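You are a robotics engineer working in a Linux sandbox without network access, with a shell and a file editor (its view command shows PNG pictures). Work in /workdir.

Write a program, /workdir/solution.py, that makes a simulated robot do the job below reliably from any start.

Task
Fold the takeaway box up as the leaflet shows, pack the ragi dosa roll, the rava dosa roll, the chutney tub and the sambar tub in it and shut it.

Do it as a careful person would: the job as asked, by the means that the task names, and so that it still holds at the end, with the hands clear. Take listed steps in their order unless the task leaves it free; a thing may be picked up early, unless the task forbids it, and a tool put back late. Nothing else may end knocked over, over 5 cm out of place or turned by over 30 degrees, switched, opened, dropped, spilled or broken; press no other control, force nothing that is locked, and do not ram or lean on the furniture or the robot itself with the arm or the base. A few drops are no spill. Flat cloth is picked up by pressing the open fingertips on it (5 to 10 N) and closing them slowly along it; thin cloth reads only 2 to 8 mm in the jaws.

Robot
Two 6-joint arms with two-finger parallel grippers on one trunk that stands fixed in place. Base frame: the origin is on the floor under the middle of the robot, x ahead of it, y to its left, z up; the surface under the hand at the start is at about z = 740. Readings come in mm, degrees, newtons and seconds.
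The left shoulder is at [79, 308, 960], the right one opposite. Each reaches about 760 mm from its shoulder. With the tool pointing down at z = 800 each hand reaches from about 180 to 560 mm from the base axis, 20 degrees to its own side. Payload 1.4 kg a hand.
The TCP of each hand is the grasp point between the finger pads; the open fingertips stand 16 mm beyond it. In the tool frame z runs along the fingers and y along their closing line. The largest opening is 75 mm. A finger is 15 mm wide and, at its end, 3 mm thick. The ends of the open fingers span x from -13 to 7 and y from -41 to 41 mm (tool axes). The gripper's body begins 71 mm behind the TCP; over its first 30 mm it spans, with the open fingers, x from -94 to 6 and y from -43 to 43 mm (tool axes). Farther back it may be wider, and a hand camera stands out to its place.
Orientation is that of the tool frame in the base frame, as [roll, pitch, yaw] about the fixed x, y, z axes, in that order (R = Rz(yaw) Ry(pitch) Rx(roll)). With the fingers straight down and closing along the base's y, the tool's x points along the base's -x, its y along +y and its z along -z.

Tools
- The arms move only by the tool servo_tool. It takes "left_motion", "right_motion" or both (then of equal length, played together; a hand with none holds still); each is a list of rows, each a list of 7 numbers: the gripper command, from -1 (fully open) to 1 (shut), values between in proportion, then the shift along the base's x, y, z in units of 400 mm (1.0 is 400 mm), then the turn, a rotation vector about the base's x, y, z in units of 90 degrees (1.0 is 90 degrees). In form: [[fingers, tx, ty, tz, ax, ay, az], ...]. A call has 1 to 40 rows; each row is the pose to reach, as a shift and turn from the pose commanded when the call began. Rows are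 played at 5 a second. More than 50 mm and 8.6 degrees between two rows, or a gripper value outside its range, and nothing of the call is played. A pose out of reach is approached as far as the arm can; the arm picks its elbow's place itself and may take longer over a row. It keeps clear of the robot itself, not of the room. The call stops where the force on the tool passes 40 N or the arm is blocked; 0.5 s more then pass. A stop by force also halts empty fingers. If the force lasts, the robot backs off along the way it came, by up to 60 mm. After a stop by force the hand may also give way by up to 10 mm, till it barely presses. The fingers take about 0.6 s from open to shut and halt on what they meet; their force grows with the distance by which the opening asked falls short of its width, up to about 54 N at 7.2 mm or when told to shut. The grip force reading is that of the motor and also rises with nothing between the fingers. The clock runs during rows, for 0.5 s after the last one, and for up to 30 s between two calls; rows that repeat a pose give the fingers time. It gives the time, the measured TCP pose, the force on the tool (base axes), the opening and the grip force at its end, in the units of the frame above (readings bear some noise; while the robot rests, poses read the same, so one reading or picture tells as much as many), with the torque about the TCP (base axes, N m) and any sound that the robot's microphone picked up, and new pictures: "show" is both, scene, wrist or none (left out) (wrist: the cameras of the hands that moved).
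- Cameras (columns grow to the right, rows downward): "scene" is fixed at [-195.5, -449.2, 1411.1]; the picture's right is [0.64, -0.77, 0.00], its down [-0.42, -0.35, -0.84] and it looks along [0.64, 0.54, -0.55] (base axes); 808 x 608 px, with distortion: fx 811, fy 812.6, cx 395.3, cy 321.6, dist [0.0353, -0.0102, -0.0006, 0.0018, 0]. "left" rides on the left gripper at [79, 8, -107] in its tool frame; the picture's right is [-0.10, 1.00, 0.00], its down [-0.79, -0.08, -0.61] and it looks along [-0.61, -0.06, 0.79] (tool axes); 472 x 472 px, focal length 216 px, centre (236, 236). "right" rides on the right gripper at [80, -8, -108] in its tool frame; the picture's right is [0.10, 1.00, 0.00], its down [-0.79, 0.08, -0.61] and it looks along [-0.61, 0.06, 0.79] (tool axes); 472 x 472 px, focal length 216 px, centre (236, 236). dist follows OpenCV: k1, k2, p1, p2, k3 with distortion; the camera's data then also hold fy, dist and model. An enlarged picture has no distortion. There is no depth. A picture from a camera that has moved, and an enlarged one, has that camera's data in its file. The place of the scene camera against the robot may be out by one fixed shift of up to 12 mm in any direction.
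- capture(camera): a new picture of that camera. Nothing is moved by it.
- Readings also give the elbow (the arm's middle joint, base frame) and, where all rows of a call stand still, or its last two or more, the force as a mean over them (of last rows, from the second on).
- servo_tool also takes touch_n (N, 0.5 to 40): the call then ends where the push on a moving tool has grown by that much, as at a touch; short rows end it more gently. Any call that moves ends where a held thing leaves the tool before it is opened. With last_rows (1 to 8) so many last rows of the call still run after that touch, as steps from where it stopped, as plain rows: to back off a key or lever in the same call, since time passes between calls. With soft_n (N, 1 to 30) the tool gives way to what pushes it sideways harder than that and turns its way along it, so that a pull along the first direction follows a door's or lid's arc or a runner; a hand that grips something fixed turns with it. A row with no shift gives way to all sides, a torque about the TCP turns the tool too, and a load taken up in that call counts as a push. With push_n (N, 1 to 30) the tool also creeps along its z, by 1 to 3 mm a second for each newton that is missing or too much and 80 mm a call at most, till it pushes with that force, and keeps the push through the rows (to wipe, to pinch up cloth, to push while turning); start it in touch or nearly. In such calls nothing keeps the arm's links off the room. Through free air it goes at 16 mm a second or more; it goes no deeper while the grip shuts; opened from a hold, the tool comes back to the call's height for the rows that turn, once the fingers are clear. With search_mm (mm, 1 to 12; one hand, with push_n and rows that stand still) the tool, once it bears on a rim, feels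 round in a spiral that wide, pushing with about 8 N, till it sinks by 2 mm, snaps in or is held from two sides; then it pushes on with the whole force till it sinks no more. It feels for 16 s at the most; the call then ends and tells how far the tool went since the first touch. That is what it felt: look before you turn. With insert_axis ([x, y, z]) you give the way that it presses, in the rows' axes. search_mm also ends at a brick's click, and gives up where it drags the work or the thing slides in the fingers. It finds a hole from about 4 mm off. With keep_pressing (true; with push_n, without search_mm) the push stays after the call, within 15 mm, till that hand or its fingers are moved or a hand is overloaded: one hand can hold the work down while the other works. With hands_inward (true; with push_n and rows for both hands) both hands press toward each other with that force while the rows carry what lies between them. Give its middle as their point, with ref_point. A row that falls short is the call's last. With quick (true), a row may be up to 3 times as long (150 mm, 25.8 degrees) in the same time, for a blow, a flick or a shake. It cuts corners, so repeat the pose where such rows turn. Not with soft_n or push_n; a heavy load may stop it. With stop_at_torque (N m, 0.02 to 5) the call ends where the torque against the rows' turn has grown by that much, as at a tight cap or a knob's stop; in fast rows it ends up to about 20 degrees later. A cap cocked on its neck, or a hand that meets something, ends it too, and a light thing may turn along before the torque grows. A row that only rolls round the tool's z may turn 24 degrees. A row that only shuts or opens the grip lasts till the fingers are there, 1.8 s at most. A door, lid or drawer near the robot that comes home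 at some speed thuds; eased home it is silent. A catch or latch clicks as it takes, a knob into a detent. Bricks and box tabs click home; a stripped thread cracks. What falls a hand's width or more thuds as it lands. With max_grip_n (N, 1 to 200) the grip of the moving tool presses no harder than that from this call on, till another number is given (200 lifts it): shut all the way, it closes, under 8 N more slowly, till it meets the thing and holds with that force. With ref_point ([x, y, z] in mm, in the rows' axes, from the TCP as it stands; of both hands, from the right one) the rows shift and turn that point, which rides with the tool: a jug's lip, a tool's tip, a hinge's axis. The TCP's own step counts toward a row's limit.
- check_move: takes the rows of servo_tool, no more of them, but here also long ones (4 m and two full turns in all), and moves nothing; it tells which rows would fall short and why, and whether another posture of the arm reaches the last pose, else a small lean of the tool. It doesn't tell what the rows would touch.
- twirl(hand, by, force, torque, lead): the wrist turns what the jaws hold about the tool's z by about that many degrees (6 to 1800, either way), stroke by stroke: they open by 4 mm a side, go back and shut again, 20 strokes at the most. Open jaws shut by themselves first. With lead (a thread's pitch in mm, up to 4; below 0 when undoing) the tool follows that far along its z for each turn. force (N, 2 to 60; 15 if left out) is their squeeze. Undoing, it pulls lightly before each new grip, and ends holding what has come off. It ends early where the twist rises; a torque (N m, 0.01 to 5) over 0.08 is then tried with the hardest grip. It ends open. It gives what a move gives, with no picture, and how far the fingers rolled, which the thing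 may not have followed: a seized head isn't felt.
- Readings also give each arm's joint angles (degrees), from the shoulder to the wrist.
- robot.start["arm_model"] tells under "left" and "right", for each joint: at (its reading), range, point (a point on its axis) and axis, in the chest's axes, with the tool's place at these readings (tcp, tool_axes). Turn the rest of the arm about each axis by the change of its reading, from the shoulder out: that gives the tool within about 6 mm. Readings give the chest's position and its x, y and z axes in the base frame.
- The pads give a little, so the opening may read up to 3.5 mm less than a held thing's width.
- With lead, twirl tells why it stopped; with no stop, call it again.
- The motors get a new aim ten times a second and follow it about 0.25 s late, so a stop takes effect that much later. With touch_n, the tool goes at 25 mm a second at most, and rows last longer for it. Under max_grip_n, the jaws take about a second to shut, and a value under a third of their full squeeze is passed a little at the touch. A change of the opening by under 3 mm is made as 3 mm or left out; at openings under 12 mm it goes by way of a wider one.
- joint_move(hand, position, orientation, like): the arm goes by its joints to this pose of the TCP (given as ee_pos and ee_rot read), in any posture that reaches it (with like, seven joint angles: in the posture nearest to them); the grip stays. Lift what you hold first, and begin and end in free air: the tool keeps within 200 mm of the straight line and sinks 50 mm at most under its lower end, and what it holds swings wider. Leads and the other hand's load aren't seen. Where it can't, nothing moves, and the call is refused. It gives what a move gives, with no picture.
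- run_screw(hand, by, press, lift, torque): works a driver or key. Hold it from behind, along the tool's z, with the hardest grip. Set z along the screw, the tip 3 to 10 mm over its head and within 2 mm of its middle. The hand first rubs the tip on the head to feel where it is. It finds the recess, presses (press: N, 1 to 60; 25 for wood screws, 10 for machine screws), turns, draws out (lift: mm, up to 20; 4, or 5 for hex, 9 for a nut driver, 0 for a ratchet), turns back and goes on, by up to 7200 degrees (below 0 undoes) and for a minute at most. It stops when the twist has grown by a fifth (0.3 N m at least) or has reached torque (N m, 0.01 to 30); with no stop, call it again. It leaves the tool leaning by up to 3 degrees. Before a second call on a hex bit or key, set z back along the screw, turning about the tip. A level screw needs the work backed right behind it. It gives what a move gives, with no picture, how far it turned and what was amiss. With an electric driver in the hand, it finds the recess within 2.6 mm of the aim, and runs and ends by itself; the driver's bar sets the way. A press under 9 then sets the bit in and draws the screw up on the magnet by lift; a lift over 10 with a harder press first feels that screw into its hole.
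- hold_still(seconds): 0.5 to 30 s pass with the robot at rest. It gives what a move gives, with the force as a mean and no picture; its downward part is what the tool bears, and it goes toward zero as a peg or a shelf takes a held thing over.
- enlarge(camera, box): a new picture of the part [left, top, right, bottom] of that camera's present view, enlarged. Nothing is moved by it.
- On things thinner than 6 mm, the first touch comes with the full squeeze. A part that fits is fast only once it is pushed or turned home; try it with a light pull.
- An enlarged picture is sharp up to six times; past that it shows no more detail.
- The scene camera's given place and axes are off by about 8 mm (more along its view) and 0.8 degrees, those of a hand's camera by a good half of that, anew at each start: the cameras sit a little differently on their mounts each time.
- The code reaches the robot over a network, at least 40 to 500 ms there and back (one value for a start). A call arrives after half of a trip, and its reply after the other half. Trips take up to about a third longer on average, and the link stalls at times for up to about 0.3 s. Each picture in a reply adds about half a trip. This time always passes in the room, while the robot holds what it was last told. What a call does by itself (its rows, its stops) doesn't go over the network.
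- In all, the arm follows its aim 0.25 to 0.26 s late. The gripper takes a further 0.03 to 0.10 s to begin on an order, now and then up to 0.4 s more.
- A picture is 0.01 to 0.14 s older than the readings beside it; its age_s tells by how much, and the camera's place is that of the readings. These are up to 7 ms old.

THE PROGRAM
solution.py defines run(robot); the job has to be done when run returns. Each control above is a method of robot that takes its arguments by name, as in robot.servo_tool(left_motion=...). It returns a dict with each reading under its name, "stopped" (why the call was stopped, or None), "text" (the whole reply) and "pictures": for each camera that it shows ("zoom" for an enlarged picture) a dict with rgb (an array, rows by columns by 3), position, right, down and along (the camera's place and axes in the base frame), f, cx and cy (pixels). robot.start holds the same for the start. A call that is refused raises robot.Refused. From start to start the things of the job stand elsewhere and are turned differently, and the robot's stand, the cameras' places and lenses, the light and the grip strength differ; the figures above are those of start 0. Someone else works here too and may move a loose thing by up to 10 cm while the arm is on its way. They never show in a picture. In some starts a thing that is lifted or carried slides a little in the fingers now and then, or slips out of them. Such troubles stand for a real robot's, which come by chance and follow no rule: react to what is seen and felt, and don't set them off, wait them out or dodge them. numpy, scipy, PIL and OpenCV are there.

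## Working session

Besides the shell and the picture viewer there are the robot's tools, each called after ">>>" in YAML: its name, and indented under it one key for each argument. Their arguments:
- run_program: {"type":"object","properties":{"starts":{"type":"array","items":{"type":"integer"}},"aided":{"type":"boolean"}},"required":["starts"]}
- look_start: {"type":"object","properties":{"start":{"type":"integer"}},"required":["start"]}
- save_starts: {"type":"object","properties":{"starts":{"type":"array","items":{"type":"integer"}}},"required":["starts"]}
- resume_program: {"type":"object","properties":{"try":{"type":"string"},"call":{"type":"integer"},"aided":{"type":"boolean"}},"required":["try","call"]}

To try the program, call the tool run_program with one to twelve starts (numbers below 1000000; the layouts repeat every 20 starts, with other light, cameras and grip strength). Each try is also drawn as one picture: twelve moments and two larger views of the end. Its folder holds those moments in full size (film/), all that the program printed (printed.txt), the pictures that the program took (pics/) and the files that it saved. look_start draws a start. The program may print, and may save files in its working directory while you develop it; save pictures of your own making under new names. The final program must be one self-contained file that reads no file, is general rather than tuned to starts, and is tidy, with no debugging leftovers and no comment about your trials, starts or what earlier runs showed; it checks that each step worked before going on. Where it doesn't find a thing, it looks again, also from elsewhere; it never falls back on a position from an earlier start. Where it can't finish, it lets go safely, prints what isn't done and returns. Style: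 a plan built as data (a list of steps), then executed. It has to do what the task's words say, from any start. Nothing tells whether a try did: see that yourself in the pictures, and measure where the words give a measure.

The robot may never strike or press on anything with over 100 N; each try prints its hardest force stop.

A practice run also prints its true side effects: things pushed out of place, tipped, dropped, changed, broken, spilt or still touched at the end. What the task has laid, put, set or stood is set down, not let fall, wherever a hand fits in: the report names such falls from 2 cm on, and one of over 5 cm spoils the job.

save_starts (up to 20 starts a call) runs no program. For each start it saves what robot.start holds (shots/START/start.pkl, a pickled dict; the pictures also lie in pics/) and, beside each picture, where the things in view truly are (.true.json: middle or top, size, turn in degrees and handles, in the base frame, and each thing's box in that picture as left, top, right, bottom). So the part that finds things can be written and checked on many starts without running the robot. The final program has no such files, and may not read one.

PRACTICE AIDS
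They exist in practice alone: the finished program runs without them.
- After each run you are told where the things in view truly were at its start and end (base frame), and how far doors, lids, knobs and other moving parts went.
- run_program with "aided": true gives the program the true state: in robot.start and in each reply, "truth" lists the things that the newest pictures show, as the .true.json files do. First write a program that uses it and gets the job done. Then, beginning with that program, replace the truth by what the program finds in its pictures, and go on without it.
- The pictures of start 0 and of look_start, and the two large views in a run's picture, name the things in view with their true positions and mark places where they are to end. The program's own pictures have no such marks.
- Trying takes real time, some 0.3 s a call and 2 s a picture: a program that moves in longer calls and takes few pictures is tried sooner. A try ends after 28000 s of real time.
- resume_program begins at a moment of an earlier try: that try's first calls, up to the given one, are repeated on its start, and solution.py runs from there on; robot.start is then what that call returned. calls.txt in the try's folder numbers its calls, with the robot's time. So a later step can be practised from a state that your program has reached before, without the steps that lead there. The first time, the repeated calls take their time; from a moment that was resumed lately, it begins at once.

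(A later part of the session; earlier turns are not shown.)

```bash
cd /workdir; sed -n 421,830p s/f_ops.py
```

```text
            grip = WallGrip(cell, box, [OTHER[hand]], [("front wall", u)], motion, work[:len(rows) - 3])
            if min(margin, grip.margin) > self.margin:
                self.margin, self.lane, self.grip, self.u = min(margin, grip.margin), lane, grip, u

    @staticmethod
    def tilted(box, angle):
        spin, pivot = turn(box.U, angle), box.at(0, -END_V)
        return spin, pivot - spin @ pivot

    def raising(self, tilt, rise, lean):
        return (2 * END_V * (1 - cos(tilt)) - self.REACH * cos(rise) - 4, 2 * END_V * sin(tilt) + self.REACH * sin(rise), lean)

    @staticmethod
    def closing(state):
        angle, along, lean = state
        return along * sin(angle) - 2, 56 + along * cos(angle), lean

    def run(self):
        cell, arms, lane, grip = self.cell, self.cell.arms, self.lane, self.grip
        grip.take()
        box = cell.box
        lane.crease, lane.inward = box.at(self.u, END_V), -box.V
        cell.travel(lane.hand, *lane.pose(*self.APPROACH[0], 0), 0)

        def holder(tilt, push=0 * UP, at=None):
            spin, shift = self.tilted(box, tilt)
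            return pushing(grip.hand, spin @ grip.tip + shift, spin @ grip.R, push, at)

        def push(x, z, lean, tilt, rise, newtons):
            force = newtons * mix(UP, lane.inward, rise)
            arms.move({lane.hand: [pushing(lane.hand, *lane.pose(x, z, lean, 0), force)],
                       grip.hand: [holder(tilt, -force, lane.point(x, z))]}, step=20)
            trace(lane, -1)

        arms.go(grip.hand, *(holder(tilt) for tilt in np.linspace(0, self.TILT, 9)), step=20)
        lane.stroke([(*row, 0, 0, 0) for row in self.APPROACH[1:]], step=30)
        for i, (tilt, rise, lean) in enumerate(self.RAISING):
            push(*self.raising(tilt, rise, lean), tilt, rise, min(2 * i, 4))
        for state in self.CLOSING[:2]:
            push(*self.closing(state), 0, 90 + state[0], 3)
        arms.go(grip.hand, (grip.tip, grip.R))
        arms.go(grip.hand, (None, None, 44), rest=2)
        away = grip.tip + UP * 42
        arms.go(grip.hand, (away - box.V * 12,), (away - box.V * 70,), step=15)
        for state in self.CLOSING[2:]:
            lane.put(*self.closing(state), 0, (1, -3), step=15)
        lane.stroke([(*self.closing(state), 0, 0, -3) for state in self.CLOSING[-2:1:-1]], step=25)
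        arms.go(grip.hand, (away - box.V * 12, None, 70), (grip.tip - box.V * 12,), (grip.tip - box.V * 4, None, 0), step=20, rest=3)
        lane.stroke([(x, z, 50, 0, 0, 0) for x, z in ((60, 150), (20, 170), (-30, 175), (-90, 175), (-130, 190))], step=30)
        grip.let_go()
        cell.box = box.folded({"back wall": 43, "lid": 35})


# ----------------------------------------------------------------- packing

PLACES = {"ragi dosa roll": (55, 4), "rava dosa roll": (10, 4), "chutney tub": (-46, 40), "sambar tub": (-46, -33)}


def misplacement(cell, name):
    """How far a thing is from its place in the box, where it leaves room for the rest, the wings and the flap."""
    if name not in cell.packed:
        return 1000.0
    du, dv, yaw = np.subtract(cell.packed[name], (*PLACES[name], 0))
    return max(abs(du) + 70 * abs(sin(yaw)) * ("roll" in name), 0.7 * abs(dv))


def pack(cell, box, name):
    """A tub that no one grip takes from where it stands into the box is brought nearer first."""
    work = Pack(cell, box, name)
    if work.margin < 5 and "tub" in name and name in cell.things:
        stops = cell.things[name].foot + 130 * heading(np.arange(0, 360, 20))
        crowded = (cell.tree(box).query(stops)[0] < 80) | (stops[:, 0] < cell.table_edge + 60)
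        distance = np.minimum(*(norm(stops - shoulder) for shoulder in SHOULDER.values())) + 1000 * crowded
        if distance.min() < 1000:
            fetch = Pack(cell, box, name, stops[np.argmin(distance)])
            fetch.margin = min(fetch.margin, 5)
            return max(work, fetch, key=lambda option: option.margin)
    return work


class Pack:
    """Take a roll or a tub and set it down at its place in the box, or at a stop on the way; a roll is to lie along v."""
    loose = ()

    def __init__(self, cell, box, name, stop=None):
        self.cell, self.name, self.stop, self.margin, best = cell, name, stop, -100.0, -1e9
        contents = cell.contents(box)
        thing = self.thing = contents.pop(name, None) or cell.things[name]
        self.roll = "roll" in name
        # The jaws never shut on a roll so far as to dent it.
        self.opening, self.closed, self.squeeze = (44 if name in cell.packed else 50, 25.7, 4.5) if self.roll else (72, 0, 9)
        across = thing.yaw + (np.array([0, 180]) if self.roll else np.arange(0, 360, 20))
        placed = box.yaw + (np.array([0, 180]) if self.roll else np.arange(0, 360, 30))
        leans, cants = (0, 12, -12, 24, -24, 31, -31, 36, -36, 41, -41, 46, -46), (0, 12, -12) if self.roll else (0,)
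        across, placed, lean, cant = np.array(list(itertools.product(across, placed, leans, cants))).T

        def axes(closing):
            along = heading(closing + 90)
            return aim(mix(mix(-UP, heading(closing), cant), along, lean), along)

        R0, R1 = axes(across), axes(placed)
        height = np.maximum(overhang(R0) + 3 + 25 * np.abs(sin(cant)), 7)
        offset = times(height, UP) + times(8 * np.tan(np.radians(np.abs(lean))), R0[..., 2] * [1, 1, 0])
        pick = thing.foot + offset
        put = self.goal(box) + np.einsum("nij,nkj,nk->ni", R1, R0, offset)
        tree = cKDTree(np.vstack([cell.clutter(name, "platter"), box.points(without=("base",))]
                                 + [other.points for other in contents.values()]))
        line_of_sight = np.linspace(self.stand_off(pick, R0) + R0 @ CAMERA, pick, 12)[:8]
        in_view = 3 * tree.query(line_of_sight, distance_upper_bound=30)[0].min(axis=0) - 20
        for hand in HANDS:
            margin = np.minimum(1.5 * inverse(hand, pick, R0)[1] - 12, in_view)
            for tips, R, width in ((pick, R0, self.opening), (self.stand_off(pick, R0), R0, self.opening),
                                   (pick + UP * 40, R0, self.opening),
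                                   *((put + UP * lift, R1, thing.size[0] + 6) for lift in (0, 35, 70))):
                balls, room = body(hand, tips, R, width)
                floor = (balls[:, :, 2] - RADII)[:, BEHIND > 25].min(axis=1) - cell.level
                margin = np.minimum.reduce([margin, room + 12, 4 * room, 3 * clearance(balls, tree) + 12, 3 * floor])
            score = np.minimum(margin, 24) - 0.15 * np.abs(lean) - 0.4 * np.abs(cant)
            i = np.argmax(score)
            if score[i] > best:
                best, self.margin, self.hand = score[i], margin[i], hand
                self.pick, self.put_axes = (pick[i], R0[i]), R1[i]

    def goal(self, box):
        return box.at(*PLACES[self.name], CARD + 1) if self.stop is None else self.stop + UP

    @staticmethod
    def stand_off(tip, R):
        return tip + 30 * (UP - R[..., 2])

    def sight(self, tolerance):
        """Correct the thing's place and the grip by the hand's camera; along a low line of sight that tells little."""
        cell, before, (tip, R), view = self.cell, self.thing, self.pick, self.cell.look(self.hand)
        cell.forget(self.name, before.foot)
        if not cell.spot(self.name, [view], 0.4):
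            raise Trouble(f"the {self.name} is not where it was")
        seen = cell.loads()[self.name]
        cell.forget(self.name, seen.foot)
        ray, shift = unit(seen.foot + UP * seen.size[2] - view.eye), seen.foot - before.foot
        ahead = unit(ray * [1, 1, 0])
        shift -= ahead * np.clip(shift @ ahead, -40, 40) * ramp(-ray[2], sin(58), sin(27))
        askew = self.roll * wrap(2 * (seen.yaw - before.yaw)) / 2
        if norm(shift) > tolerance or abs(askew) > 12:
            raise Trouble(f"the {self.name} is not where it was")
        foot, spin = before.foot + shift, turn(UP, askew)
        tip, R = foot + spin @ (tip - before.foot), spin @ R
        nearer = unit(R[:, 0] * [1, 1, 0]) * np.sign(R[:2, 0] @ (SHOULDER[self.hand] - tip)[:2])
        tips = [tip + nearer * k for k in range(0, 25 if self.roll else 10, 3) if inverse(self.hand, tip + nearer * k, R)[1] > 5]
        if not tips:
            raise Trouble(f"the {self.name} is out of reach")
        self.thing, self.pick = Thing(self.name, *foot[:2], seen.yaw, foot[2]), (tips[0], R)
        return self.pick

    def take(self):
        arms, hand = self.cell.arms, self.hand
        self.cell.travel(hand, self.stand_off(*self.pick), self.pick[1], self.opening)
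        for height in (32, 0):
            tip, R = self.sight(10 + height / 2)
            arms.go(hand, (tip + height * (UP - R[:, 2] / 4), R), step=12, rest=1)
        arms.go(hand, (None, None, self.thing.size[0] + 2), rest=2)
        arms.go(hand, (None, None, self.closed), rest=7, max_grip_n=self.squeeze)
        note("  held %.1f %.1f" % (arms.width(hand), arms.grip(hand)), quiet=True)
        self.load = (self.thing.points[::3] - tip) @ R
        if not self.holding():
            raise Trouble(f"the {self.name} is not in the jaws")

    def holding(self):
        return self.cell.arms.grip(self.hand) > 1 and abs(self.cell.arms.width(self.hand) - self.thing.size[0] + 2) < 9

    def set_down(self, tip, R):
        arms, hand = self.cell.arms, self.hand
        with contextlib.suppress(Trouble):
            arms.go(hand, (tip + UP * 12, R), step=15, carrying=True)
            arms.go(hand, (tip,), step=5, rest=1, carrying=True)
        note("  at %.1f %.1f" % (arms.width(hand), arms.grip(hand)), arms.force(hand, tip), quiet=True)
        arms.go(hand, (None, None, max(arms.width(hand), self.thing.size[0] - 5) + 9), rest=4, max_grip_n=200)
        arms.go(hand, (tip + UP * 70,), step=15)

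    def carry(self, tip, R):
        cell = self.cell
        cell.arms.travel(self.hand, tip + UP * 70, R, self.closed, cell.tree(cell.box), cell.level, self.load)
        if not self.holding():
            raise Trouble(f"the {self.name} slipped out of the jaws")

    def run(self):
        cell, arms, hand, box, R = self.cell, self.cell.arms, self.hand, self.cell.box, self.put_axes
        note("pack", self.name, hand, self.margin, self.pick[1][:, 2], self.pick[0] - self.thing.foot, quiet=True)
        self.take()
        tip = self.goal(box) + R @ self.pick[1].T @ (self.pick[0] - self.thing.foot)
        try:
            arms.go(hand, (self.pick[0] + UP * 40,), step=12, carrying=True)
            self.carry(tip, R)
            if self.stop is None:
                cell.confirm(hand, held=tip + UP * 70 + self.load @ R.T)
        except Trouble:
            if self.holding():
                self.carry(*self.pick)
                self.set_down(*self.pick)
            else:
                cell.forget(self.name, arms.pose(hand)[0])
            raise
        cell.forget(self.name, box.origin if self.stop is None else self.stop)
        shift, spin = box.change_to(cell.box)
        self.set_down(spin @ tip + shift, spin @ R)


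# ---------------------------------------------------------------- shutting

def lid_turn(box):
    return box.angles["back wall"] + box.angles["lid"]


class Clamp:
    """An open hand astride an edge of the lid: one finger on the lid, the other's pad against what hangs from it."""
    AXES = fan((20, 30, 40, 50, 60, 70), range(0, 360, 15), range(0, 360, 10))[0] * [[1], [-1], [-1]]

    def __init__(self, hand, point, away, way, depths, shares):
        """way: (box, tree, gap, above) all along the work; shares: how much the hand may turn along with the lid."""
        self.hand, self.point, self.away = hand, np.array([*point, 0.0]), np.array([*away, 0.0])
        bearing = [state for state, _, gap, _ in way if gap < 0]
        self.middle, self.margin, best = (lid_turn(bearing[0]) + lid_turn(bearing[-1])) / 2, -100.0, (-1e9, None)
        for self.width, self.share in itertools.product((52, 63, 74), shares):
            self.R = self.AXES
            for state in bearing[0], bearing[-1]:
                R, span = self.axes(state)
                depth = (span + self.pad_end(R, -self.away) - self.pad_end(R, UP))[:, 2] - CARD / 2
                self.R = self.R[(depths[0] < depth) & (span[:, 2] < depths[1]) & (span @ self.away > 0.7 * self.width)
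                                & (R[..., 2] @ self.away < -0.25) & (R[:, 2, 2] > 0.25)]
            margin, swept = np.full(len(self.R), 40.0), []
            for state, tree, gap, above in way if len(self.R) else ():
                balls, room = body(hand, *self.pose(state, gap, above), self.width)
                margin = np.minimum.reduce([margin, room + 4, 3 * clearance(balls, tree, True) + 18])
                swept.append(balls)
            aside = swept and swept[-2][:, -10:-3, 1].mean(axis=1) * np.sign(SHOULDER[hand][1])
            for i in np.argsort(-np.minimum(margin, 24) - 0.03 * np.array(aside))[:1]:
                score = min(margin[i], 24) + 0.03 * aside[i]
                if score > best[0]:
                    best = score, (self.R[i], self.width, self.share, margin[i], np.array(swept)[:, i])
        if best[1]:
            self.R, self.width, self.share, self.margin, self.balls = best[1]

    @staticmethod
    def pad_end(R, way):
        """From the middle of a pad's edge to the end of it that lies foremost in a direction."""
        return times(10 * np.tanh(8 * R[..., 0] @ way) - 3, R[..., 0])

    def axes(self, state):
        """The tool's axes, and the line from the finger on the lid to the other, in the lid's frame."""
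        R = turn([1, 0, 0], (self.share - 1) * (lid_turn(state) - self.middle)) @ self.R
        return R, times(self.width * np.sign(R[..., 1] @ self.away), R[..., 1])

    def pose(self, state, gap, above=0):
        """The pose with one finger so high over the lid and the other so far outside the crease."""
        (R, span), (shift, axes) = self.axes(state), state.frame("lid")
        tip = self.point + gap * self.away - self.pad_end(R, -self.away) - span / 2
        tip[..., 2] = span[..., 2] / 2 - self.pad_end(R, UP)[..., 2] - CARD / 2 - above
        return shift + tip @ axes.T, axes @ R

    def row(self, state, gap, above=0, push=0):
        return (*pushing(self.hand, *self.pose(state, gap, above), state.frame("lid")[1] @ self.away * -push), self.width)

    def swung(self, swing, state, gap, above=0):
        """A row turned by a rotation vector about the finger on the lid."""
        (tip, R), axes = self.pose(state, gap, above), state.frame("lid")[1]
        spin, half = Rotation.from_rotvec(swing, degrees=True).as_matrix(), axes @ self.axes(state)[1] / 2
        return tip - half + spin @ half + self.pad_end(R, axes[:, 2]) - self.pad_end(spin @ R, axes[:, 2]), spin @ R, self.width

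    def short(self, arms, state, gap):
        """How far the hand stays outside a pose, and how far back along its fingers."""
        tip, R = self.pose(state, gap)
        miss = arms.pose(self.hand)[0] - tip
        return miss @ state.frame("lid")[1] @ self.away, -miss @ R[:, 2]


class Lower:
    """Lower the lid with both hands holding the wings in, till the wings are between the sides."""
    SINKING = [(76, 43), (83, 46), (88, 51), (90, 58), (90, 66)]
    SLIDE = 14.0  # how far the lid draws the box along
    SWINGS = np.array(list(itertools.product(range(-40, 41, 10), repeat=3)))
    loose = LID_CREASES

    def __init__(self, cell, box, name):
        self.cell, self.clamps = cell, []
        rising, sinking = self.states(box)
        way = [(rising[-1], 34, 24), (rising[-1], 24, 0), (sinking[0], -7, 0), (sinking[2], -7, 0), (sinking[-1], -7, 0),
               (sinking[-1], 30, 30)]
        way = [(state, cell.tree(state), gap, above) for state, gap, above in way]
        for hand in HANDS:
            side = int(np.sign(box.U[1] * SHOULDER[hand][1])) or 1
            self.clamps.append(Clamp(hand, (side * WING_U, LID_V + 124), (side, 0), way, (23, 40), (0, 0.35)))
            self.margin = min(clamp.margin for clamp in self.clamps)
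            if self.margin <= 0:
                return
        _, margin, self.swing, self.first = max((self.lifting(clamp, rising) for clamp in self.clamps), key=lambda way: way[0])
        self.margin = min(self.margin, margin, max(Shut(cell, sinking[-1], name).margin, 0) + 6,
                          *(arm_gap(self.clamps[0].balls[i], self.clamps[1].balls[i]) + 14 for i in (-4, -3, -2)))

    def lifting(self, clamp, rising):
        """How a hand had best be turned at first to reach behind the lid, which leans away: score, margin, turn, clamp."""
        margin = np.full(len(self.SWINGS), 40.0)
        for share, state, gap, above in [(1, rising[0], 34, 24), *zip((1, 0.75, 0.5), rising, [24] * 3, [8] * 3)]:
            balls, room = body(clamp.hand, *clamp.swung(share * self.SWINGS, state, gap, above))
            margin = np.minimum.reduce([margin, room + 4, 3 * clearance(balls, self.cell.tree(state)) + 18])
        score = np.minimum(margin, 20) - 0.15 * norm(self.SWINGS)
        return score.max(), margin[np.argmax(score)], self.SWINGS[np.argmax(score)], clamp

    def states(self, box):
        """The box on the lid's way up to where the wings are squeezed in, and on its way down from there."""
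        first = np.array([box.angles["back wall"], box.angles["lid"]])
        lid = np.clip(first[1] + 9, 40, 50)
        rising = [box.folded({"back wall": a, "lid": b}) for a, b in np.linspace(first, (max(108 - lid, first[0]), lid), 5)]
        inside = rising[-1].folded({f"{side} lid wing": 100 for side in SIDES.values()})
        return rising, [inside] + [inside.moved(*(box.origin - k * self.SLIDE * box.V)[:2], box.yaw).folded({"back wall": a, "lid": b})
                                   for k, (a, b) in zip(np.linspace(0, 1, len(self.SINKING)), self.SINKING)]

    def run(self):
        cell, arms, first = self.cell, self.cell.arms, self.first
        second = next(clamp for clamp in self.clamps if clamp is not first)
        note("lower", self.margin, first.hand, self.swing, *[(c.hand, c.width, c.share, c.R.round(2).T.tolist()) for c in self.clamps], quiet=True)
        cell.travel(first.hand, *first.swung(self.swing, cell.box, 34, 24))
        cell.confirm(first.hand, "back wall", "lid")
        rising = self.states(cell.box)[0]
        arms.go(first.hand, first.swung(self.swing, cell.box, 34, 20), first.swung(self.swing, cell.box, 24, 10),
                *(first.swung(self.swing * (1 - i / 4), state, 24) for i, state in enumerate(rising)), step=15)
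        cell.box = rising[-1]
        cell.travel(second.hand, *second.row(cell.box, 34, 24))
        cell.confirm(second.hand)
        sinking = self.states(rising[0].moved(*cell.box.place))[1]
        arms.go(second.hand, second.row(cell.box, 24, 8), step=15)
        arms.move({c.hand: [c.row(sinking[0], 20)] for c in self.clamps}, step=7)
        arms.move({c.hand: [c.row(sinking[0], -7, 0, 7)] for c in self.clamps}, rest=1)  # briskly, or the pads creep off
        for state in sinking:
            arms.move({c.hand: [c.row(state, -7, 0, 7)] for c in self.clamps}, step=10, rest=1)
            note("down", true_angles(), TRUTH.get("takeaway box", {}).get("centre"), state.place, *[np.array(c.short(arms, state, -7)) for c in self.clamps], quiet=True)
            if min(c.short(arms, state, -7)[1] for c in self.clamps) > 6:
                break
        arms.move({c.hand: [c.row(state, 8), c.row(state, 22, 12), c.row(state, 30, 30)] for c in self.clamps}, step=10)
        cell.box = state.folded({"back wall": 87, "lid": 60, "left lid wing": 89, "right lid wing": 89})


class Shut:
    """One hand stands behind the box while the other tucks the flap in and presses the lid home."""
    loose = LID_CREASES

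    def __init__(self, cell, box, name):
        self.cell, self.margin = cell, -100.0
        way = [(self.sprung(box), 30, 30), (self.state(box, 69, box.angles["lid flap"]), 28, 0), (self.state(box, 69), -12, 0),
               (self.state(box, 81), -12, 0), (self.state(box, 81), 10, 40)]
        way = [(state, cell.tree(state), gap, above) for state, gap, above in way]
        for u, hand in itertools.product((0, -30, 30), HANDS):
            clamp = Clamp(hand, (u, FLAP_V), (0, 1), way, (20, 28), (1,))
            if clamp.margin > max(self.margin, 0):
                hold = Hold(cell, box, OTHER[hand], [(u, END_V + CARD)], clamp.balls, 12, facing=-box.V)
                if min(clamp.margin, hold.margin) > self.margin:
                    self.margin, self.clamp, self.hold = min(clamp.margin, hold.margin), clamp, hold
            if self.margin >= GOOD:
                break

    @staticmethod
    def state(box, lid, flap=110):
        return box.folded({"back wall": 90, "lid": lid, "lid flap": flap})

    @staticmethod
    def sprung(box):
        """The lid is held down by friction alone, and may spring up this far at a touch."""
        return box.folded({"lid": min(box.angles["lid"], 44)})

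    def tuck(self):
        """Bend the flap in and lower it behind the front wall; where it lands on the wall, bend it farther."""
        arms, clamp, box = self.cell.arms, self.clamp, self.cell.box
        start, high = self.state(box, max(lid_turn(box) - 89, 69)), self.state(box, 69)
        arms.go(clamp.hand, clamp.row(box, 28, 12), clamp.row(start, 28), step=10, rest=1)
        for gap, push in ((-11, 7), (-15, 10), (-19, 13)):
            arms.go(clamp.hand, clamp.row(start, gap / 2, 0, push / 2), clamp.row(high, gap, 0, push), step=6, rest=2)
            for start in [self.state(box, lid) for lid in (73, 77, 79, 81)]:
                note("in", true_angles(), TRUTH.get("takeaway box", {}).get("centre"), np.array(clamp.short(arms, start, gap)), quiet=True)
                arms.go(clamp.hand, clamp.row(start, gap, 0, push), step=6, rest=1)
                if clamp.short(arms, start, gap)[1] > 5:
                    break
            else:
                note("in", true_angles(), TRUTH.get("takeaway box", {}).get("centre"), np.array(clamp.short(arms, start, gap)), quiet=True)
                return arms.go(clamp.hand, clamp.row(start, 0), clamp.row(start, 10, 6), clamp.row(start, 10, 30), step=8)
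        raise Trouble("the flap does not go in")

    def run(self):
        cell, arms, clamp, hand = self.cell, self.cell.arms, self.clamp, self.clamp.hand
        note("shut", self.margin, hand, clamp.point, clamp.width, clamp.R.round(2).T.tolist(), self.hold.R[:, 2].round(2).tolist(), quiet=True)
        self.hold.down()
        sprung = self.sprung(cell.box)
        arms.travel(hand, *clamp.row(sprung, 30, 30), cKDTree(np.vstack([cell.tree(cell.box).data, sprung.points()])), cell.level)
        cell.confirm(hand, "lid", "back wall", "lid flap")
        if lid_turn(cell.box) < 126:
            raise Trouble("the lid has sprung open")
        arms.go(hand, *(clamp.row(cell.box.folded({"lid": lid}), 30, 30)
                        for lid in np.linspace(sprung.angles["lid"], cell.box.angles["lid"], 4)), step=15)
        cell.confirm(hand, "lid", "back wall", "lid flap", sure=0)
        if lid_turn(cell.box) < 171 or cell.box.angles["lid flap"] < 67:
            self.tuck()
        R = clamp.pose(self.state(cell.box, 81), 0)[1]
        cell.box = self.state(cell.box, 90, 90)
        spot = cell.box.on("lid", (clamp.point[0], FLAP_V - 35)) + UP * (CARD / 2 + overhang(R))
        arms.go(hand, (spot + UP * 45, R, 0), rest=3)
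        note("off", true_angles(), TRUTH.get("takeaway box", {}).get("centre"), quiet=True)
        arms.go(hand, (spot + UP * 8,), pushing(hand, spot, R, -5 * UP), step=6, rest=2)
        note("home", true_angles(), TRUTH.get("takeaway box", {}).get("centre"), arms.pose(hand)[0] - spot, quiet=True)
        arms.go(hand, (spot + UP * 5, R), (spot + UP * 60,), step=12)
        self.hold.off()
        note("free", true_angles(), TRUTH.get("takeaway box", {}).get("centre"), quiet=True)
```

```bash
cd /workdir; cat s/g_plan.py s/c_arms.py s/z_dev.py
```

```text
# ---------------------------------------------------------------- the plan

# A step works on its parts, in the order that suits the hands, till each one's progress has reached the aim.
# If that fails in so many tries, the least will do. place: where the box had best stand, front wall to the left.
# undone: tells whether later work has spoilt the step, so that it has to be done again.
Step = collections.namedtuple("Step", "what work parts progress aim least tries place undone", defaults=[lambda cell: False])
SETBACKS = 5  # how often the plan may go back


def angle(cell, name):
    return cell.box.angles[name]


def front_rolled(cell, name):
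    rolled = min(cell.box.angles[crease] + 15 * (crease != "front wall") for crease in FRONT_CREASES)
    return rolled if cell.arms.clicks >= 2 else min(rolled, 82)


def back_fell(cell):
    return angle(cell, "back wall") < 20 and not cell.packed


def lid_lowered(cell, name):
    angles = cell.box.angles
    allowance = 10 * (lid_turn(cell.box) > 143)  # so far down, a wing is hard to see, and splayed wide unless it is inside
    return min(angles["back wall"] + 8, angles["lid"] + 36, *(angles[name] + allowance for name in panels("wing")))


def lid_sprang_up(cell):
    return lid_turn(cell.box) < 160 and lid_lowered(cell, "lid") < 76


def lid_shut(cell, name):
    total = lid_turn(cell.box)
    allowance = np.clip(6 * (total - 171), 20, 45)  # the lower the lid, the flatter what is left outside has to lie
    return min(total - 90, *(cell.box.angles[name] + allowance for name in ("lid flap", *panels("wing"))))


def packed(cell, name):
    return -misplacement(cell, name)


def panels(ending):
    return [name for name in NAMES if name.endswith(ending)]


PLAN = [
    Step("stand the side walls up", SideFold, panels("side"), angle, 84, 78, 9, (390, 40, 170)),
    Step("fold the four ears in", ear_fold, panels("ear"), angle, 82, 76, 5, (390, 40, 180)),
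    Step("roll the front wall over the ears", FrontFold, ["front wall"], front_rolled, 84, 80, 6, (390, 40, 180)),
    Step("raise the back wall and the lid", BackFold, ["back wall"], angle, 32, 24, 4, (390, 100, 180), back_fell),
    Step("fold the lid's wings", wing_fold, panels("wing"), angle, 62, 52, 4, (365, 0, 270)),
    Step("fold the lid's flap", flap_fold, ["lid flap"], angle, 60, 50, 4, (365, 0, 270)),
    *(Step(f"pack the {name}", pack, [name], packed, -11, -22, 7, (365, 0, 270)) for name in PLACES),
    Step("lower the lid, wings inside", Lower, ["lid"], lid_lowered, 83, 80, 5, (385, 0, 268), lid_sprang_up),
    Step("shut the lid, flap inside", Shut, ["lid"], lid_shut, 87, 84, 6, None),
]


def carry_out(cell, index):
    """Do a step of the plan, looking at the box after each try; tells with which step to go on."""
    step = PLAN[index]
    tries = dict.fromkeys(step.parts, step.tries)
    BARRED.update({hand: [] for hand in HANDS})
    while todo := [part for part in step.parts if tries[part] and step.progress(cell, part) < step.aim]:
        def best_work(box):
            return max(((step.work(cell, box, part), part) for part in todo), key=lambda pair: pair[0].margin)

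        work, part, former, troubled = None, todo[0], cell.box, False
        note_state(cell, step.what)
        try:
            work, part = arrange(cell, best_work, step.place)
            cell.retries = step.tries - tries[part]
            work.run()
            cell.park()
        except Trouble as trouble:
            print(f"{part}: {trouble}")
            troubled = True
            cell.retreat()
        tries[part] -= 1
        try:
            cell.survey(work.loose if work else (), former, troubled or tries[part] < step.tries - 2)
        except Trouble as trouble:
            print(f"looking at the box: {trouble}")
            cell.retreat()
            cell.survey(work.loose if work else (), former, True)
        if part in PLACES and part not in cell.loads():
            cell.seek(part)
        note(f"{cell.arms.reading['t']:.0f}s", AB(part), f"{step.progress(cell, part):.0f}", *([f"({TRUTH[part]['now']:.0f})"] if "now" in TRUTH.get(part, {}) else []), same_line=True)
        for earlier in range(index):
            if PLAN[earlier].undone(cell):
                return earlier
    if min(step.progress(cell, part) for part in step.parts) < step.least:
        raise Trouble("it did not come out as it should")
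    return index + 1


def run(robot):
    cell, done, setbacks = Cell(robot), 0, 0
    try:
        for offset in SWEEPS:
            try:
                cell.explore(offset)
                break
            except Trouble as trouble:
                print(f"looking round: {trouble}")
                cell.retreat()
        else:
            raise Trouble("the things of the job were not found")
        cell.mirrored = abs(wrap(cell.box.yaw)) < 90
        while done < len(PLAN):
            before, done = done, carry_out(cell, done)
            setbacks += done < before
            if setbacks > SETBACKS:
                raise Trouble("the work keeps coming undone")
        print("The box is folded, packed and shut.")
    except Trouble as trouble:
        cell.retreat()
        print(f"Stopped, as {trouble}. Not done: " + "; ".join(step.what for step in PLAN[done:]))

# ------------------------------------------------------------------ motion

ROW_MM, ROW_DEGREES, ROWS_A_CALL = 44.0, 7.5, 22
PARKED = {hand: (np.array([290.0, 400 * s, 900]), aim(-UP, heading(180))) for hand, s in zip(HANDS, (1, -1))}


class Trouble(Exception):
    """A step did not go as planned."""


def angle_between(R0, R1):
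    return np.degrees(np.arccos(np.clip((np.sum(R0 * R1, axis=(-1, -2)) - 1) / 2, -1, 1)))


class Arms:
    """Moves the hands and tells where they are and what they feel."""

    def __init__(self, robot):
        self.robot, self.reading = robot, robot.start
        self.command = {hand: self.joints(hand) for hand in HANDS}
        self.bias = {hand: np.zeros(3) for hand in HANDS}  # what a hand's camera last saw of its place's error
        self.jaws = {hand: self.width(hand) for hand in HANDS}
        self.clicks = 0

    def joints(self, hand):
        R = Rotation.from_euler("xyz", self.reading[hand + "_ee_rot"], degrees=True).as_matrix()
        return inverse(hand, self.reading[hand + "_ee_pos"] + R @ TIP, R, true=False)[0]

    def sent(self, hand):
        tip, R = forward(hand, self.command[hand])[:2]
        return tip + self.bias[hand], R

    def width(self, hand):
        return float(np.clip(self.reading[hand + "_width"], 0, OPEN))

    def grip(self, hand):
        return self.reading[hand + "_finger_force"]

    def pose(self, hand):
        q = self.joints(hand)
        tip, R = forward(hand, q - FLEX * (self.command[hand] - q))[:2]
        return tip + self.bias[hand], R

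    def force(self, hand, at):
        """The force with which a hand pushes at a point, from how far its joints lag."""
        q, weight = self.joints(hand), np.array([1, 1, 1, 5, 5, 5])
        torque = (self.command[hand] - q) * STIFFNESS
        return np.linalg.lstsq(levers(hand, q, at) * weight[:, None], torque * weight, rcond=None)[0]

    def balls(self, hand):
        return body(hand, *self.sent(hand), self.jaws[hand])[0]

    def move(self, paths, step=ROW_MM, rest=0, carrying=False, **options):
        """Play each hand's list of (tip, axes, opening) together; what is left out stays as it is."""
        rows = {hand: [] for hand in paths}
        last = {hand: (*self.sent(hand), self.jaws[hand]) for hand in paths}
        for i in range(max(map(len, paths.values()))):
            goals = {hand: tuple(old if new is None else new for old, new in
                                 itertools.zip_longest(last[hand], path[min(i, len(path) - 1)]))
                     for hand, path in paths.items()}
            count = int(max(max(norm(goals[hand][0] - last[hand][0]) / step,
                                angle_between(goals[hand][1], last[hand][1]) / ROW_DEGREES) for hand in paths)) + 1
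            for hand, (tip, R, width) in goals.items():
                tip0, R0, _ = last[hand]
                swing = Rotation.from_matrix(R @ R0.T).as_rotvec()
                rows[hand] += [(tip0 + (tip - tip0) * k, Rotation.from_rotvec(swing * k).as_matrix() @ R0, width)
                               for k in np.arange(1, count + 1) / count]
            last = goals
        rows = {hand: way + way[-1:] * rest for hand, way in rows.items()}
        for first in range(0, len(next(iter(rows.values()))), ROWS_A_CALL):
            self.play({hand: way[first:first + ROWS_A_CALL] for hand, way in rows.items()}, step, carrying, options)

    def play(self, rows, step, carrying, options):
        motions, postures = {}, {}
        for hand, way in rows.items():
            tips, R, widths = map(np.array, zip(*way))
            q = np.vstack([self.command[hand], inverse(hand, tips - self.bias[hand], R)[0]])
            tips, R = forward(hand, q, true=False)[:2]
            shifts, turns = tips - tips[0] - (R - R[0]) @ TIP, Rotation.from_matrix(R @ R[0].T).as_rotvec()
            motions[hand + "_motion"] = np.c_[1 - 2 * widths / OPEN, shifts[1:] / 400, turns[1:] / (np.pi / 2)].tolist()
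            postures[hand] = q
        try:
            self.reading = self.robot.servo_tool(**motions, **options)
        except self.robot.Refused as refusal:
            raise Trouble(f"a move was refused: {refusal}")
        self.clicks += str(self.reading.get("heard")).count("click")
        stopped = self.reading["stopped"]
        short = re.findall(r"(left|right) hand out of reach\D*(\d+)", self.reading["text"])
        for hand, row in short:
            BARRED[hand].append(postures[hand][int(row)])
        for hand, way in rows.items():
            self.command[hand] = self.joints(hand) if stopped or hand in dict(short) else postures[hand][-1]
            self.jaws[hand] = way[-1][2]
        if stopped and "left the tool" in stopped and not carrying:
            row = int(re.search(r"row (\d+)", stopped).group(1))
            self.move({hand: way[min(row, len(way)) - 1:] for hand, way in rows.items()}, step, 0, carrying, **options)
        elif stopped or short:
            raise Trouble(stopped or f"the {short[0][0]} hand fell short")

    def go(self, hand, *path, **options):
        self.move({hand: path}, **options)

    def travel(self, hand, tip, R, width, tree, level, load=None):
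        """Go through free air, round whatever is in the way; load: points on a held thing, in the tool's axes."""
        carrying = load is not None
        if not carrying:
            self.command[hand] = self.joints(hand)
        self.bias[hand] = np.zeros(3)
        wide = max(width, self.width(hand))
        other = self.balls(OTHER[hand])

        def room(q):
            tips, axes = forward(hand, q)[:2]
            balls, margin = body(hand, tips, axes, wide)
            free = np.minimum(clearance(balls, tree), (balls[..., 2] - RADII).min(axis=-1) - level)
            if carrying:
                held = tips[:, None] + load @ np.swapaxes(axes, 1, 2)
                free = np.minimum(free, np.minimum(tree.query(held)[0] - 4, held[..., 2] - level).min(axis=-1))
            return np.stack([margin * 4, arm_gap(balls, other) * 2, free], axis=-1)

        def line(stops, count):
            return np.concatenate([np.linspace(a, b, count) for a, b in zip(stops, stops[1:])])

        start, goal = self.command[hand], inverse(hand, tip, R)[0]
        needed = np.minimum(room(np.array([start, goal])).min(axis=0) - 2, 15)
        random = np.random.default_rng(0)
        routes = [[start, goal]]
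        for spread_ in (0.1, 0.2, 0.35, 0.6):
            for shares in [(0.5,), (0.25,), (0.75,), (0.2, 0.8)] * 15:
                detour = random.normal(0, spread_, 6) + spread_ * np.array([0, -0.7, -0.4, 0, 0, 0])
                routes.append([start, *(start + (goal - start) * k + detour for k in shares), goal])
        route = next((r for r in routes if (room(line(r, 25)) >= needed).all()), None)
        if route is None:
            raise Trouble(f"the {hand} hand has no free way")
        tips, axes = forward(hand, line(route, 150))[:2]
        rows = np.cumsum(np.maximum(norm(np.diff(tips, axis=0)) / ROW_MM,
                                    angle_between(axes[1:], axes[:-1]) / ROW_DEGREES)) * 1.15
        picks = np.searchsorted(rows, np.arange(1, rows[-1]))
        self.go(hand, *((tips[i], axes[i], width) for i in picks), (tip, R, width), carrying=carrying)

# development aids (not part of the final program)
import pickle
np.set_printoptions(precision=1, suppress=True, linewidth=200)
TRUTH, FRESH, SHOTS, LOG, DETAIL, CELLS = {}, set(), [], [], [], []
AB = lambda n: "".join(w[0] for w in n.split())


def absorb(reply):
    if "truth" in reply:
        FRESH.clear()
    for t in reply.get("truth", []):
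        n = t["name"].replace("takeaway box ", ""); TRUTH[n] = t; FRESH.add(n)


def note(*words, quiet=False, same_line=False):
    f = lambda w: f"{w:.0f}" if isinstance(w, float) and abs(w) > 1 else {AB(k): round(v) for k, v in w.items()} if isinstance(w, dict) else w
    line = " ".join(str(f(w)) for w in words)
    DETAIL.append(f"[{len(LOG) + len(SHOTS)} t={CELLS[-1].arms.reading['t']:.0f}] " + line)
    if not quiet:
        print(line, end=" | " if same_line else "\n")


def true_angles():
    return " ".join(f"{AB(n)}={t['now']:.0f}" for n, t in sorted(TRUTH.items()) if n in FRESH and "now" in t and abs(t["now"]) > 1.6)


def note_box(tag, cell, views, box=None):
    box, b = box or cell.box, TRUTH.get("takeaway box")
    miss = np.r_[box.origin[:2] - b["centre"][:2], wrap(box.yaw - b["yaw"])] if b else ""
    parts = [f"{AB(n)}={a:.0f}" + (f"({TRUTH[n]['now']:.0f})" if n in FRESH and abs(TRUTH[n]["now"] - a) > 3 else "")
             for n, a in box.angles.items() if n != "base" and (abs(a) > 3 or n in FRESH and abs(TRUTH[n]["now"]) > 3)]
    note(tag, box.place.round(), miss, [round(float(fits(box, v)), 2) for v in views], *([views[0].error] if tag == "confirm" else []), *parts, quiet=True)
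    SHOTS[-1]["fit"] = (box.place, box.angles)


def trace(lane, finger):
    note("   lane %.0f,%.0f F%.0f,%.0f" % (*lane.where(finger), *lane.felt(finger)), true_angles(), quiet=True)


_play, _picture, _init = Arms.play, Cell.picture, Cell.__init__
def _logged(self, rows, *a):
    reading = self.reading
    try:
        return _play(self, rows, *a)
    finally:
        absorb(self.reading)
        LOG.append((rows, {k: v for k, v in self.reading.items() if k not in ("pictures", "text")}))
def _shot(cell, hand):
    out = _picture(cell, hand)
    SHOTS.append(dict(n=len(LOG) + len(SHOTS), args=({k: v for k, v in out[0].items() if k != "rgb"}, *out[1:]), lens=dict(cell.cameras), known=dict(TRUTH), fresh=set(FRESH), zeros={h: z.copy() for h, z in ZEROS.items()},
                      box=cell.box and (cell.box.place, cell.box.angles), packed=dict(cell.packed)))
    return out
class Spy:
    def __init__(self, robot): self.robot = robot
    def __getattr__(self, name): return getattr(self.robot, name)
    def capture(self, **k):
        reply = self.robot.capture(**k); absorb(reply); return reply
def _made(cell, robot):
    _init(cell, Spy(robot)); CELLS.append(cell); absorb(robot.start)
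Arms.play, Cell.picture, Cell.__init__ = _logged, _shot, _made


def state(cell):
    return dict(box=cell.box and (cell.box.place, cell.box.angles), things={n: (*t.foot[:2], t.yaw, t.foot[2]) for n, t in cell.things.items()}, packed=dict(cell.packed),
                fixtures=cell.fixtures, table_edge=cell.table_edge, mirrored=cell.mirrored, cameras=dict(cell.cameras), zeros={h: z.copy() for h, z in ZEROS.items()})
def restore(cell, s):
    cell.box = Box(*s["box"][0], TABLE, s["box"][1]); cell.things = {n: Thing(n, *t) for n, t in s["things"].items()}
    cell.packed, cell.fixtures, cell.table_edge, cell.cameras = dict(s["packed"]), s["fixtures"], s["table_edge"], s["cameras"]
    cell.mirrored = s["mirrored"]
    for h in HANDS: ZEROS[h][:] = s["zeros"][h]
STATES = []
def note_state(cell, tag):
    STATES.append((len(LOG) + len(SHOTS), tag, state(cell)))


_run = run
def run(robot):
    try:
        _run(robot)
    finally:
        pickle.dump(LOG, open("log.pkl", "wb")); pickle.dump(SHOTS, open("shots.pkl", "wb")); pickle.dump(STATES, open("states.pkl", "wb"))
        open("detail.txt", "w").write("\n".join(DETAIL) + "\n")
```

```bash
cd /workdir; cat s/a_kin.py s/b_box.py
```

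```text
"""Fold a takeaway box, pack two dosa rolls and two tubs in it, and shut it.

Lengths are in mm, angles in degrees (joint angles in radians), forces in N.
A hand's pose is the point between its fingertips and the tool's axes.
"""
import collections
import contextlib
import itertools
import re

import cv2
import numpy as np
from scipy.spatial import cKDTree
from scipy.spatial.transform import Rotation

# ---------------------------------------------------------------- geometry

UP = np.array([0.0, 0.0, 1.0])


def cos(degrees):
    return np.cos(np.radians(degrees))


def sin(degrees):
    return np.sin(np.radians(degrees))


def wrap(degrees):
    return (degrees + 180) % 360 - 180


def dot(a, b):
    return np.sum(a * b, axis=-1)


def norm(v):
    return np.linalg.norm(v, axis=-1)


def unit(v):
    return np.asarray(v, float) / norm(v)[..., None]


def times(k, v):
    return np.asarray(k)[..., None] * v


def mix(a, b, degrees):
    """The direction that lies so many degrees from a toward b."""
    return times(cos(degrees), a) + times(sin(degrees), b)


def heading(degrees):
    return mix(np.array([1.0, 0, 0]), np.array([0, 1.0, 0]), degrees)


def turn(axis, degrees):
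    return Rotation.from_rotvec(times(np.radians(degrees), unit(axis))).as_matrix()


def aim(z, x):
    """Tool axes with the fingers along z and the camera toward x."""
    z, x = np.broadcast_arrays(unit(z), x)
    x = unit(x - times(dot(x, z), z))
    return np.stack([x, np.cross(z, x), z], axis=-1)


# -------------------------------------------------------------------- arms

HANDS = ("left", "right")
OTHER = {"left": "right", "right": "left"}
SHOULDER = {"left": np.array([60.0, 300, 960]), "right": np.array([60.0, -300, 960])}
OFFSET, UPPER_ARM, FOREARM, WRIST, CRANK = 20.0, 264.0, 252.2, 73.9, np.radians(13.8)
HAND = np.array([44.0, 0, 182.4])
TIP = np.array([0, 0, 16.0])
OPEN = 75.0
LIMITS = np.radians([[-110, 110], [-88, 118], [-90, 170], [-88, 88], [-88, 88], [-118, 118]])
STIFFNESS = np.array([280.0, 300, 280, 17, 15, 10])
FLEX = np.array([0.25, 0.25, 0.25, 0.1, 0.1, 0.1])  # share of a joint's lag by which its link bends unseen
ZEROS = {hand: np.zeros(6) for hand in HANDS}  # how far each joint stands beyond its reading, as the cameras tell
TRUNK = np.array([[(30, 0, 864), (140, 420, 28)], [(30, 0, 790), (128, 150, 60)]])  # chest and stand: middle, half size
BARRED = {hand: [] for hand in HANDS}  # postures that the robot has declined to take in the present step

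# Balls that cover a hand: x, y, distance behind the tips, radius, and the
# radius that the robot's own collision check keeps free.
FINGER_BALLS = np.array([(0, 2, 6, 6, 8), (-3, 3, 18, 9, 10), (-9, 3, 33, 12, 15), (-22, 6, 60, 17, 24),
                         (3, 2, 36, 9, 9), (6, 3, 56, 12, 12), (-8, 8, 72, 15, 15), (-55, 12, 80, 19, 20)], float)
BODY_BALLS = np.array([(-20, 20, 104, 25, 28), (-20, -20, 104, 25, 28), (-68, 20, 104, 26, 28),
                       (-68, -20, 104, 26, 28), (-44, 0, 145, 34, 34), (-44, 0, 185, 40, 42),
                       (80, 0, 123, 25, 26), (45, 0, 143, 12, 12), (15, 0, 160, 12, 12)], float)
JAW_SIDE = np.r_[np.tile([1, -1], len(FINGER_BALLS)), np.zeros(len(BODY_BALLS))]
HAND_BALLS = np.vstack([ball * [1, side, 1, 1, 1] for ball in FINGER_BALLS for side in (1, -1)] + [BODY_BALLS])
# Balls that cover the forearm: how far from the elbow, how far above the line to the wrist, and the same two radii.
FOREARM_BALLS = np.array([(252, 0, 54, 54), (180, 10, 40, 50), (110, 20, 40, 60), (30, 30, 50, 72), (0, 0, 50, 50)], float)
ARM_RADII = np.vstack([(40, 40), FOREARM_BALLS[:, 2:], [(36, 36)] * 3])  # wrist motor, forearm, upper arm
BEHIND = np.r_[HAND_BALLS[:, 2], [200] * len(ARM_RADII)]
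RADII, GUARD_RADII = np.vstack([HAND_BALLS[:, 3:], ARM_RADII]).T


def inverse(hand, tip, R, true=True):
    """Joint readings for these poses (true ones, or as the robot reckons them), and how much reach is left."""
    d = tip - R @ HAND - SHOULDER[hand]
    azimuth = np.arctan2(d[..., 1], d[..., 0])
    out = heading(np.degrees(azimuth))
    side = np.cross(UP, out)
    z, x = R[..., 2], R[..., 0]
    link = unit(z - times(dot(z, side), side))
    d = d - WRIST * link - OFFSET * out
    span = norm(d)
    rise = np.arctan2(d[..., 2], dot(d, out)) + np.arccos(
        np.clip((UPPER_ARM ** 2 + span ** 2 - FOREARM ** 2) / (2 * UPPER_ARM * span), -1, 1))
    fore = np.arctan2(d[..., 2] - UPPER_ARM * np.sin(rise), dot(d, out) - UPPER_ARM * np.cos(rise))
    pitch = (fore - np.arctan2(link[..., 2], dot(link, out)) - CRANK + np.pi) % (2 * np.pi) - np.pi
    x0 = np.cross(side, link)
    q = [azimuth, np.pi / 2 - rise, rise - fore + CRANK, pitch, np.arcsin(np.clip(dot(z, side), -1, 1)),
         np.arctan2(dot(np.cross(x0, x), z), dot(x0, x))]
    return np.stack(q, axis=-1) - true * ZEROS[hand], UPPER_ARM + FOREARM - span


def forward(hand, q, true=True):
    """Tip, tool axes, and a point on each joint's axis with that axis."""
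    q = np.moveaxis(np.degrees(q + true * ZEROS[hand]), -1, 0)
    out = heading(q[0])
    side = np.cross(UP, out)
    fore = 90 - q[1] - q[2] + np.degrees(CRANK)
    link = mix(out, UP, 90 - q[1] - q[2] - q[3])
    shoulder = SHOULDER[hand] + OFFSET * out
    elbow = shoulder + UPPER_ARM * mix(out, UP, 90 - q[1])
    pitch = elbow + FOREARM * mix(out, UP, fore)
    wrist = pitch + WRIST * link
    z, x0 = mix(link, side, q[4]), np.cross(side, link)
    R = aim(z, mix(x0, np.cross(z, x0), q[5]))
    points = np.stack(np.broadcast_arrays(SHOULDER[hand], shoulder, elbow, pitch, wrist, wrist), axis=-2)
    axes = np.stack(np.broadcast_arrays(UP, side, side, side, -x0, z), axis=-2)
    return wrist + R @ HAND, R, points, axes


def levers(hand, q, at):
    """Joint torques (N m) for each newton along x, y and z at a point."""
    _, _, points, axes = forward(hand, q)
    return np.cross(axes, np.asarray(at)[..., None, :] - points) / 1000


def pushing(hand, tip, R, force, at=None):
    """The pose to command so that the soft arm, held at this pose, pushes with this force."""
    q, _ = inverse(hand, tip, R)
    torque = dot(levers(hand, q, tip if at is None else at), np.asarray(force, float)[..., None, :])
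    return forward(hand, q + torque / STIFFNESS * (1 + FLEX))[:2]


def overhang(R, way=-UP):
    """How far the foremost corner of the shut fingers lies beyond their tip, downward or in some other direction."""
    x, y = R[..., 0] @ way, R[..., 1] @ way
    return np.maximum(7 * x, -13 * x) + 3 * np.abs(y)


def body(hand, tip, R, width):
    """Centres of the balls that cover the arm, and its margin to joint ends, reach, trunk and its own shoulder."""
    q, reach = inverse(hand, tip, R)
    _, _, points, axes = forward(hand, q)
    local = HAND_BALLS[:, :3] * [1, 1, -1] + times(times(np.asarray(width) / 2, JAW_SIDE), np.array([0, 1, 0]))
    on_hand = np.asarray(tip)[..., None, :] + local @ np.swapaxes(R, -1, -2)
    shoulder, elbow, pitch = (points[..., joint, :] for joint in (1, 2, 3))
    along = unit(pitch - elbow)
    on_arm = [points[..., 4, :] + 66 * axes[..., 4, :],
              *(elbow + far * along + high * np.cross(along, axes[..., 2, :]) for far, high in FOREARM_BALLS[:, :2]),
              *(shoulder + (elbow - shoulder) * k for k in (0.85, 0.68, 0.5))]
    balls = np.concatenate([on_hand, np.stack(on_arm, axis=-2)], axis=-2)
    margins = [reach, 2 * np.degrees(np.minimum(q - LIMITS[:, 0], LIMITS[:, 1] - q)).min(axis=-1),
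               (norm(on_hand - shoulder[..., None, :]) - HAND_BALLS[:, 4]).min(axis=-1) - 50]
    margins += [(norm(np.maximum(np.abs(balls - middle) - half, 0)) - GUARD_RADII).min(axis=-1) - 15 for middle, half in TRUNK]
    margins += [np.degrees(norm(q - barred)) - 8 for barred in BARRED[hand]]
    return balls, np.minimum.reduce(margins)


def arm_gap(balls, others):
    """Room between one arm in each of its poses and the other in the worst of its poses."""
    flat, gaps = balls.reshape(-1, 3), np.inf
    for other in others.reshape(-1, len(RADII), 3):
        squares = dot(flat, flat) + dot(other, other)[:, None] - 2 * other @ flat.T
        gaps = np.minimum(gaps, (np.sqrt(np.abs(squares)) - GUARD_RADII[:, None]).min(axis=0))
    return (gaps.reshape(balls.shape[:-1]) - GUARD_RADII).min(axis=-1) - 12


def clearance(balls, tree, skip_fingertips=False):
    """Room between an arm and a cloud of points."""
    room = np.full(balls.shape[:-2], 45.0)
    for part in (RADII < 20) & (BEHIND > 25 * skip_fingertips), (RADII >= 20) & (RADII < 30), RADII >= 30:
        distances = tree.query(balls[..., part, :], distance_upper_bound=RADII[part].max() + 45)[0]
        room = np.minimum(room, (distances - RADII[part]).min(axis=-1))
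    return room

# ----------------------------------------------------------------- the box

# In the box's frame u runs across and v toward the lid, from the middle of the base.
CARD = 3.0
SIDE_U, END_V, EAR_V, WALL = 91.6, 96.5, 93.2, 53.1
LID_V, FLAP_V, WING_U = 149.6, 332.8, 87.0


def panel_table():
    """name: (parent, point on the crease, direction away from the crease, outline), all as it lies flat."""
    def strip(u0, v0, u1, v1):
        return [(-u0, v0), (u0, v0), (u1, v1), (-u1, v1)]

    table = {
        "base": (None, (0, 0), (0, 1), strip(SIDE_U, -END_V, SIDE_U, END_V)),
        "front wall": ("base", (0, -END_V), (0, -1), strip(93.5, -END_V, 93.5, -149.7)),
        "wall top": ("front wall", (0, -149.7), (0, -1), strip(89.5, -149.7, 89.5, -156.3)),
        "inner wall": ("wall top", (0, -156.3), (0, -1), strip(89.5, -156.3, 86.5, -207.5)),
        "back wall": ("base", (0, END_V), (0, 1), strip(92, END_V, 92, LID_V)),
        "lid": ("back wall", (0, LID_V), (0, 1), strip(WING_U, LID_V, WING_U, FLAP_V)),
        "lid flap": ("lid", (0, FLAP_V), (0, 1), strip(82, FLAP_V, 70, 377)),
    }
    for s, side in SIDES.items():
        table[f"{side} side"] = ("base", (s * SIDE_U, 0), (s, 0),
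                                 [(s * SIDE_U, -94), (s * 144.8, -94), (s * 144.8, 94), (s * SIDE_U, 94)])
        wing = [(WING_U, 155), (110, 167), (125, 184), (133, 204), (133, 307), (WING_U, 325)]
        table[f"{side} lid wing"] = ("lid", (s * WING_U, 0), (s, 0), [(s * u, v) for u, v in wing])
        for t, end in ENDS.items():
            ear = [(95, EAR_V), (143, EAR_V), (143, 133), (133, 153), (95, 153)]
            table[f"{side} {end} ear"] = (f"{side} side", (0, t * EAR_V), (0, t), [(s * u, t * v) for u, v in ear])
    return table


SIDES, ENDS = {1: "right", -1: "left"}, {-1: "front", 1: "back"}
PANELS = panel_table()
NAMES = list(PANELS)
PARENTS = [NAMES.index(parent or "base") for parent, _, _, _ in PANELS.values()]
CREASES = np.array([(*crease, 0.0) for _, crease, _, _ in PANELS.values()])
CREASE_LINES = np.array([(away[1], -away[0], 0.0) for _, _, away, _ in PANELS.values()])


def signs(name):
    """On which side of the base a panel hangs, along u and along v."""
    return np.sign(np.mean(PANELS[name][3], axis=0)).astype(int).tolist()


def spread(outline, step=10):
    """Points all over a convex outline."""
    outline = np.array(outline, np.float32)
    rim = [np.linspace(a, b, int(norm(b - a) / step) + 1, endpoint=False)
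           for a, b in zip(outline, np.roll(outline, -1, axis=0))]
    grid = itertools.product(*(np.arange(lo + step, hi, step) for lo, hi in zip(outline.min(0), outline.max(0))))
    inside = [p for p in grid if cv2.pointPolygonTest(outline, (float(p[0]), float(p[1])), False) > 0]
    return np.vstack(rim + [np.reshape(inside, (-1, 2))])


PANEL_POINTS = {name: spread(panel[3]) for name, panel in PANELS.items()}


class Box:
    """Where the box stands and how far each panel is folded."""

    def __init__(self, x, y, yaw, level, angles=None):
        self.origin, self.yaw, self.place = np.array([x, y, level], float), yaw, np.array([x, y, yaw], float)
        self.U, self.V = heading(yaw), heading(yaw + 90)
        self.angles, self.cache = {**dict.fromkeys(PANELS, 0.0), **(angles or {})}, None

    def moved(self, x, y, yaw):
        return Box(x, y, yaw, self.origin[2], self.angles)

    def folded(self, angles):
        return Box(*self.origin[:2], self.yaw, self.origin[2], {**self.angles, **angles})

    def at(self, u, v, z=0.0):
        return self.origin + times(u, self.U) + times(v, self.V) + times(z, UP)

    def frames(self):
        """For each panel, the shift and axes that take its flat (u, v, 0) into the room."""
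        if self.cache is None:
            bends = turn(CREASE_LINES, [self.angles[name] for name in NAMES])
            shifts, axes = [self.origin + UP * CARD / 2], [np.column_stack([self.U, self.V, UP])]
            for parent, crease, bend in zip(PARENTS[1:], CREASES[1:], bends[1:]):
                axes.append(axes[parent] @ bend)
                shifts.append(shifts[parent] + (axes[parent] - axes[-1]) @ crease)
            self.cache = np.array(shifts), np.array(axes)
        return self.cache

    def frame(self, name):
        return [part[NAMES.index(name)] for part in self.frames()]

    def on(self, name, flat):
        shift, axes = self.frame(name)
        return shift + np.asarray(flat, float) @ axes[:, :2].T

    def points(self, without=()):
        return np.vstack([self.on(name, PANEL_POINTS[name]) for name in PANELS if name not in without])

    def change_to(self, other):
        """Shift and turn that take points on this box to the same points on the other."""
        spin = turn(UP, other.yaw - self.yaw)
        return other.origin - spin @ self.origin, spin
```

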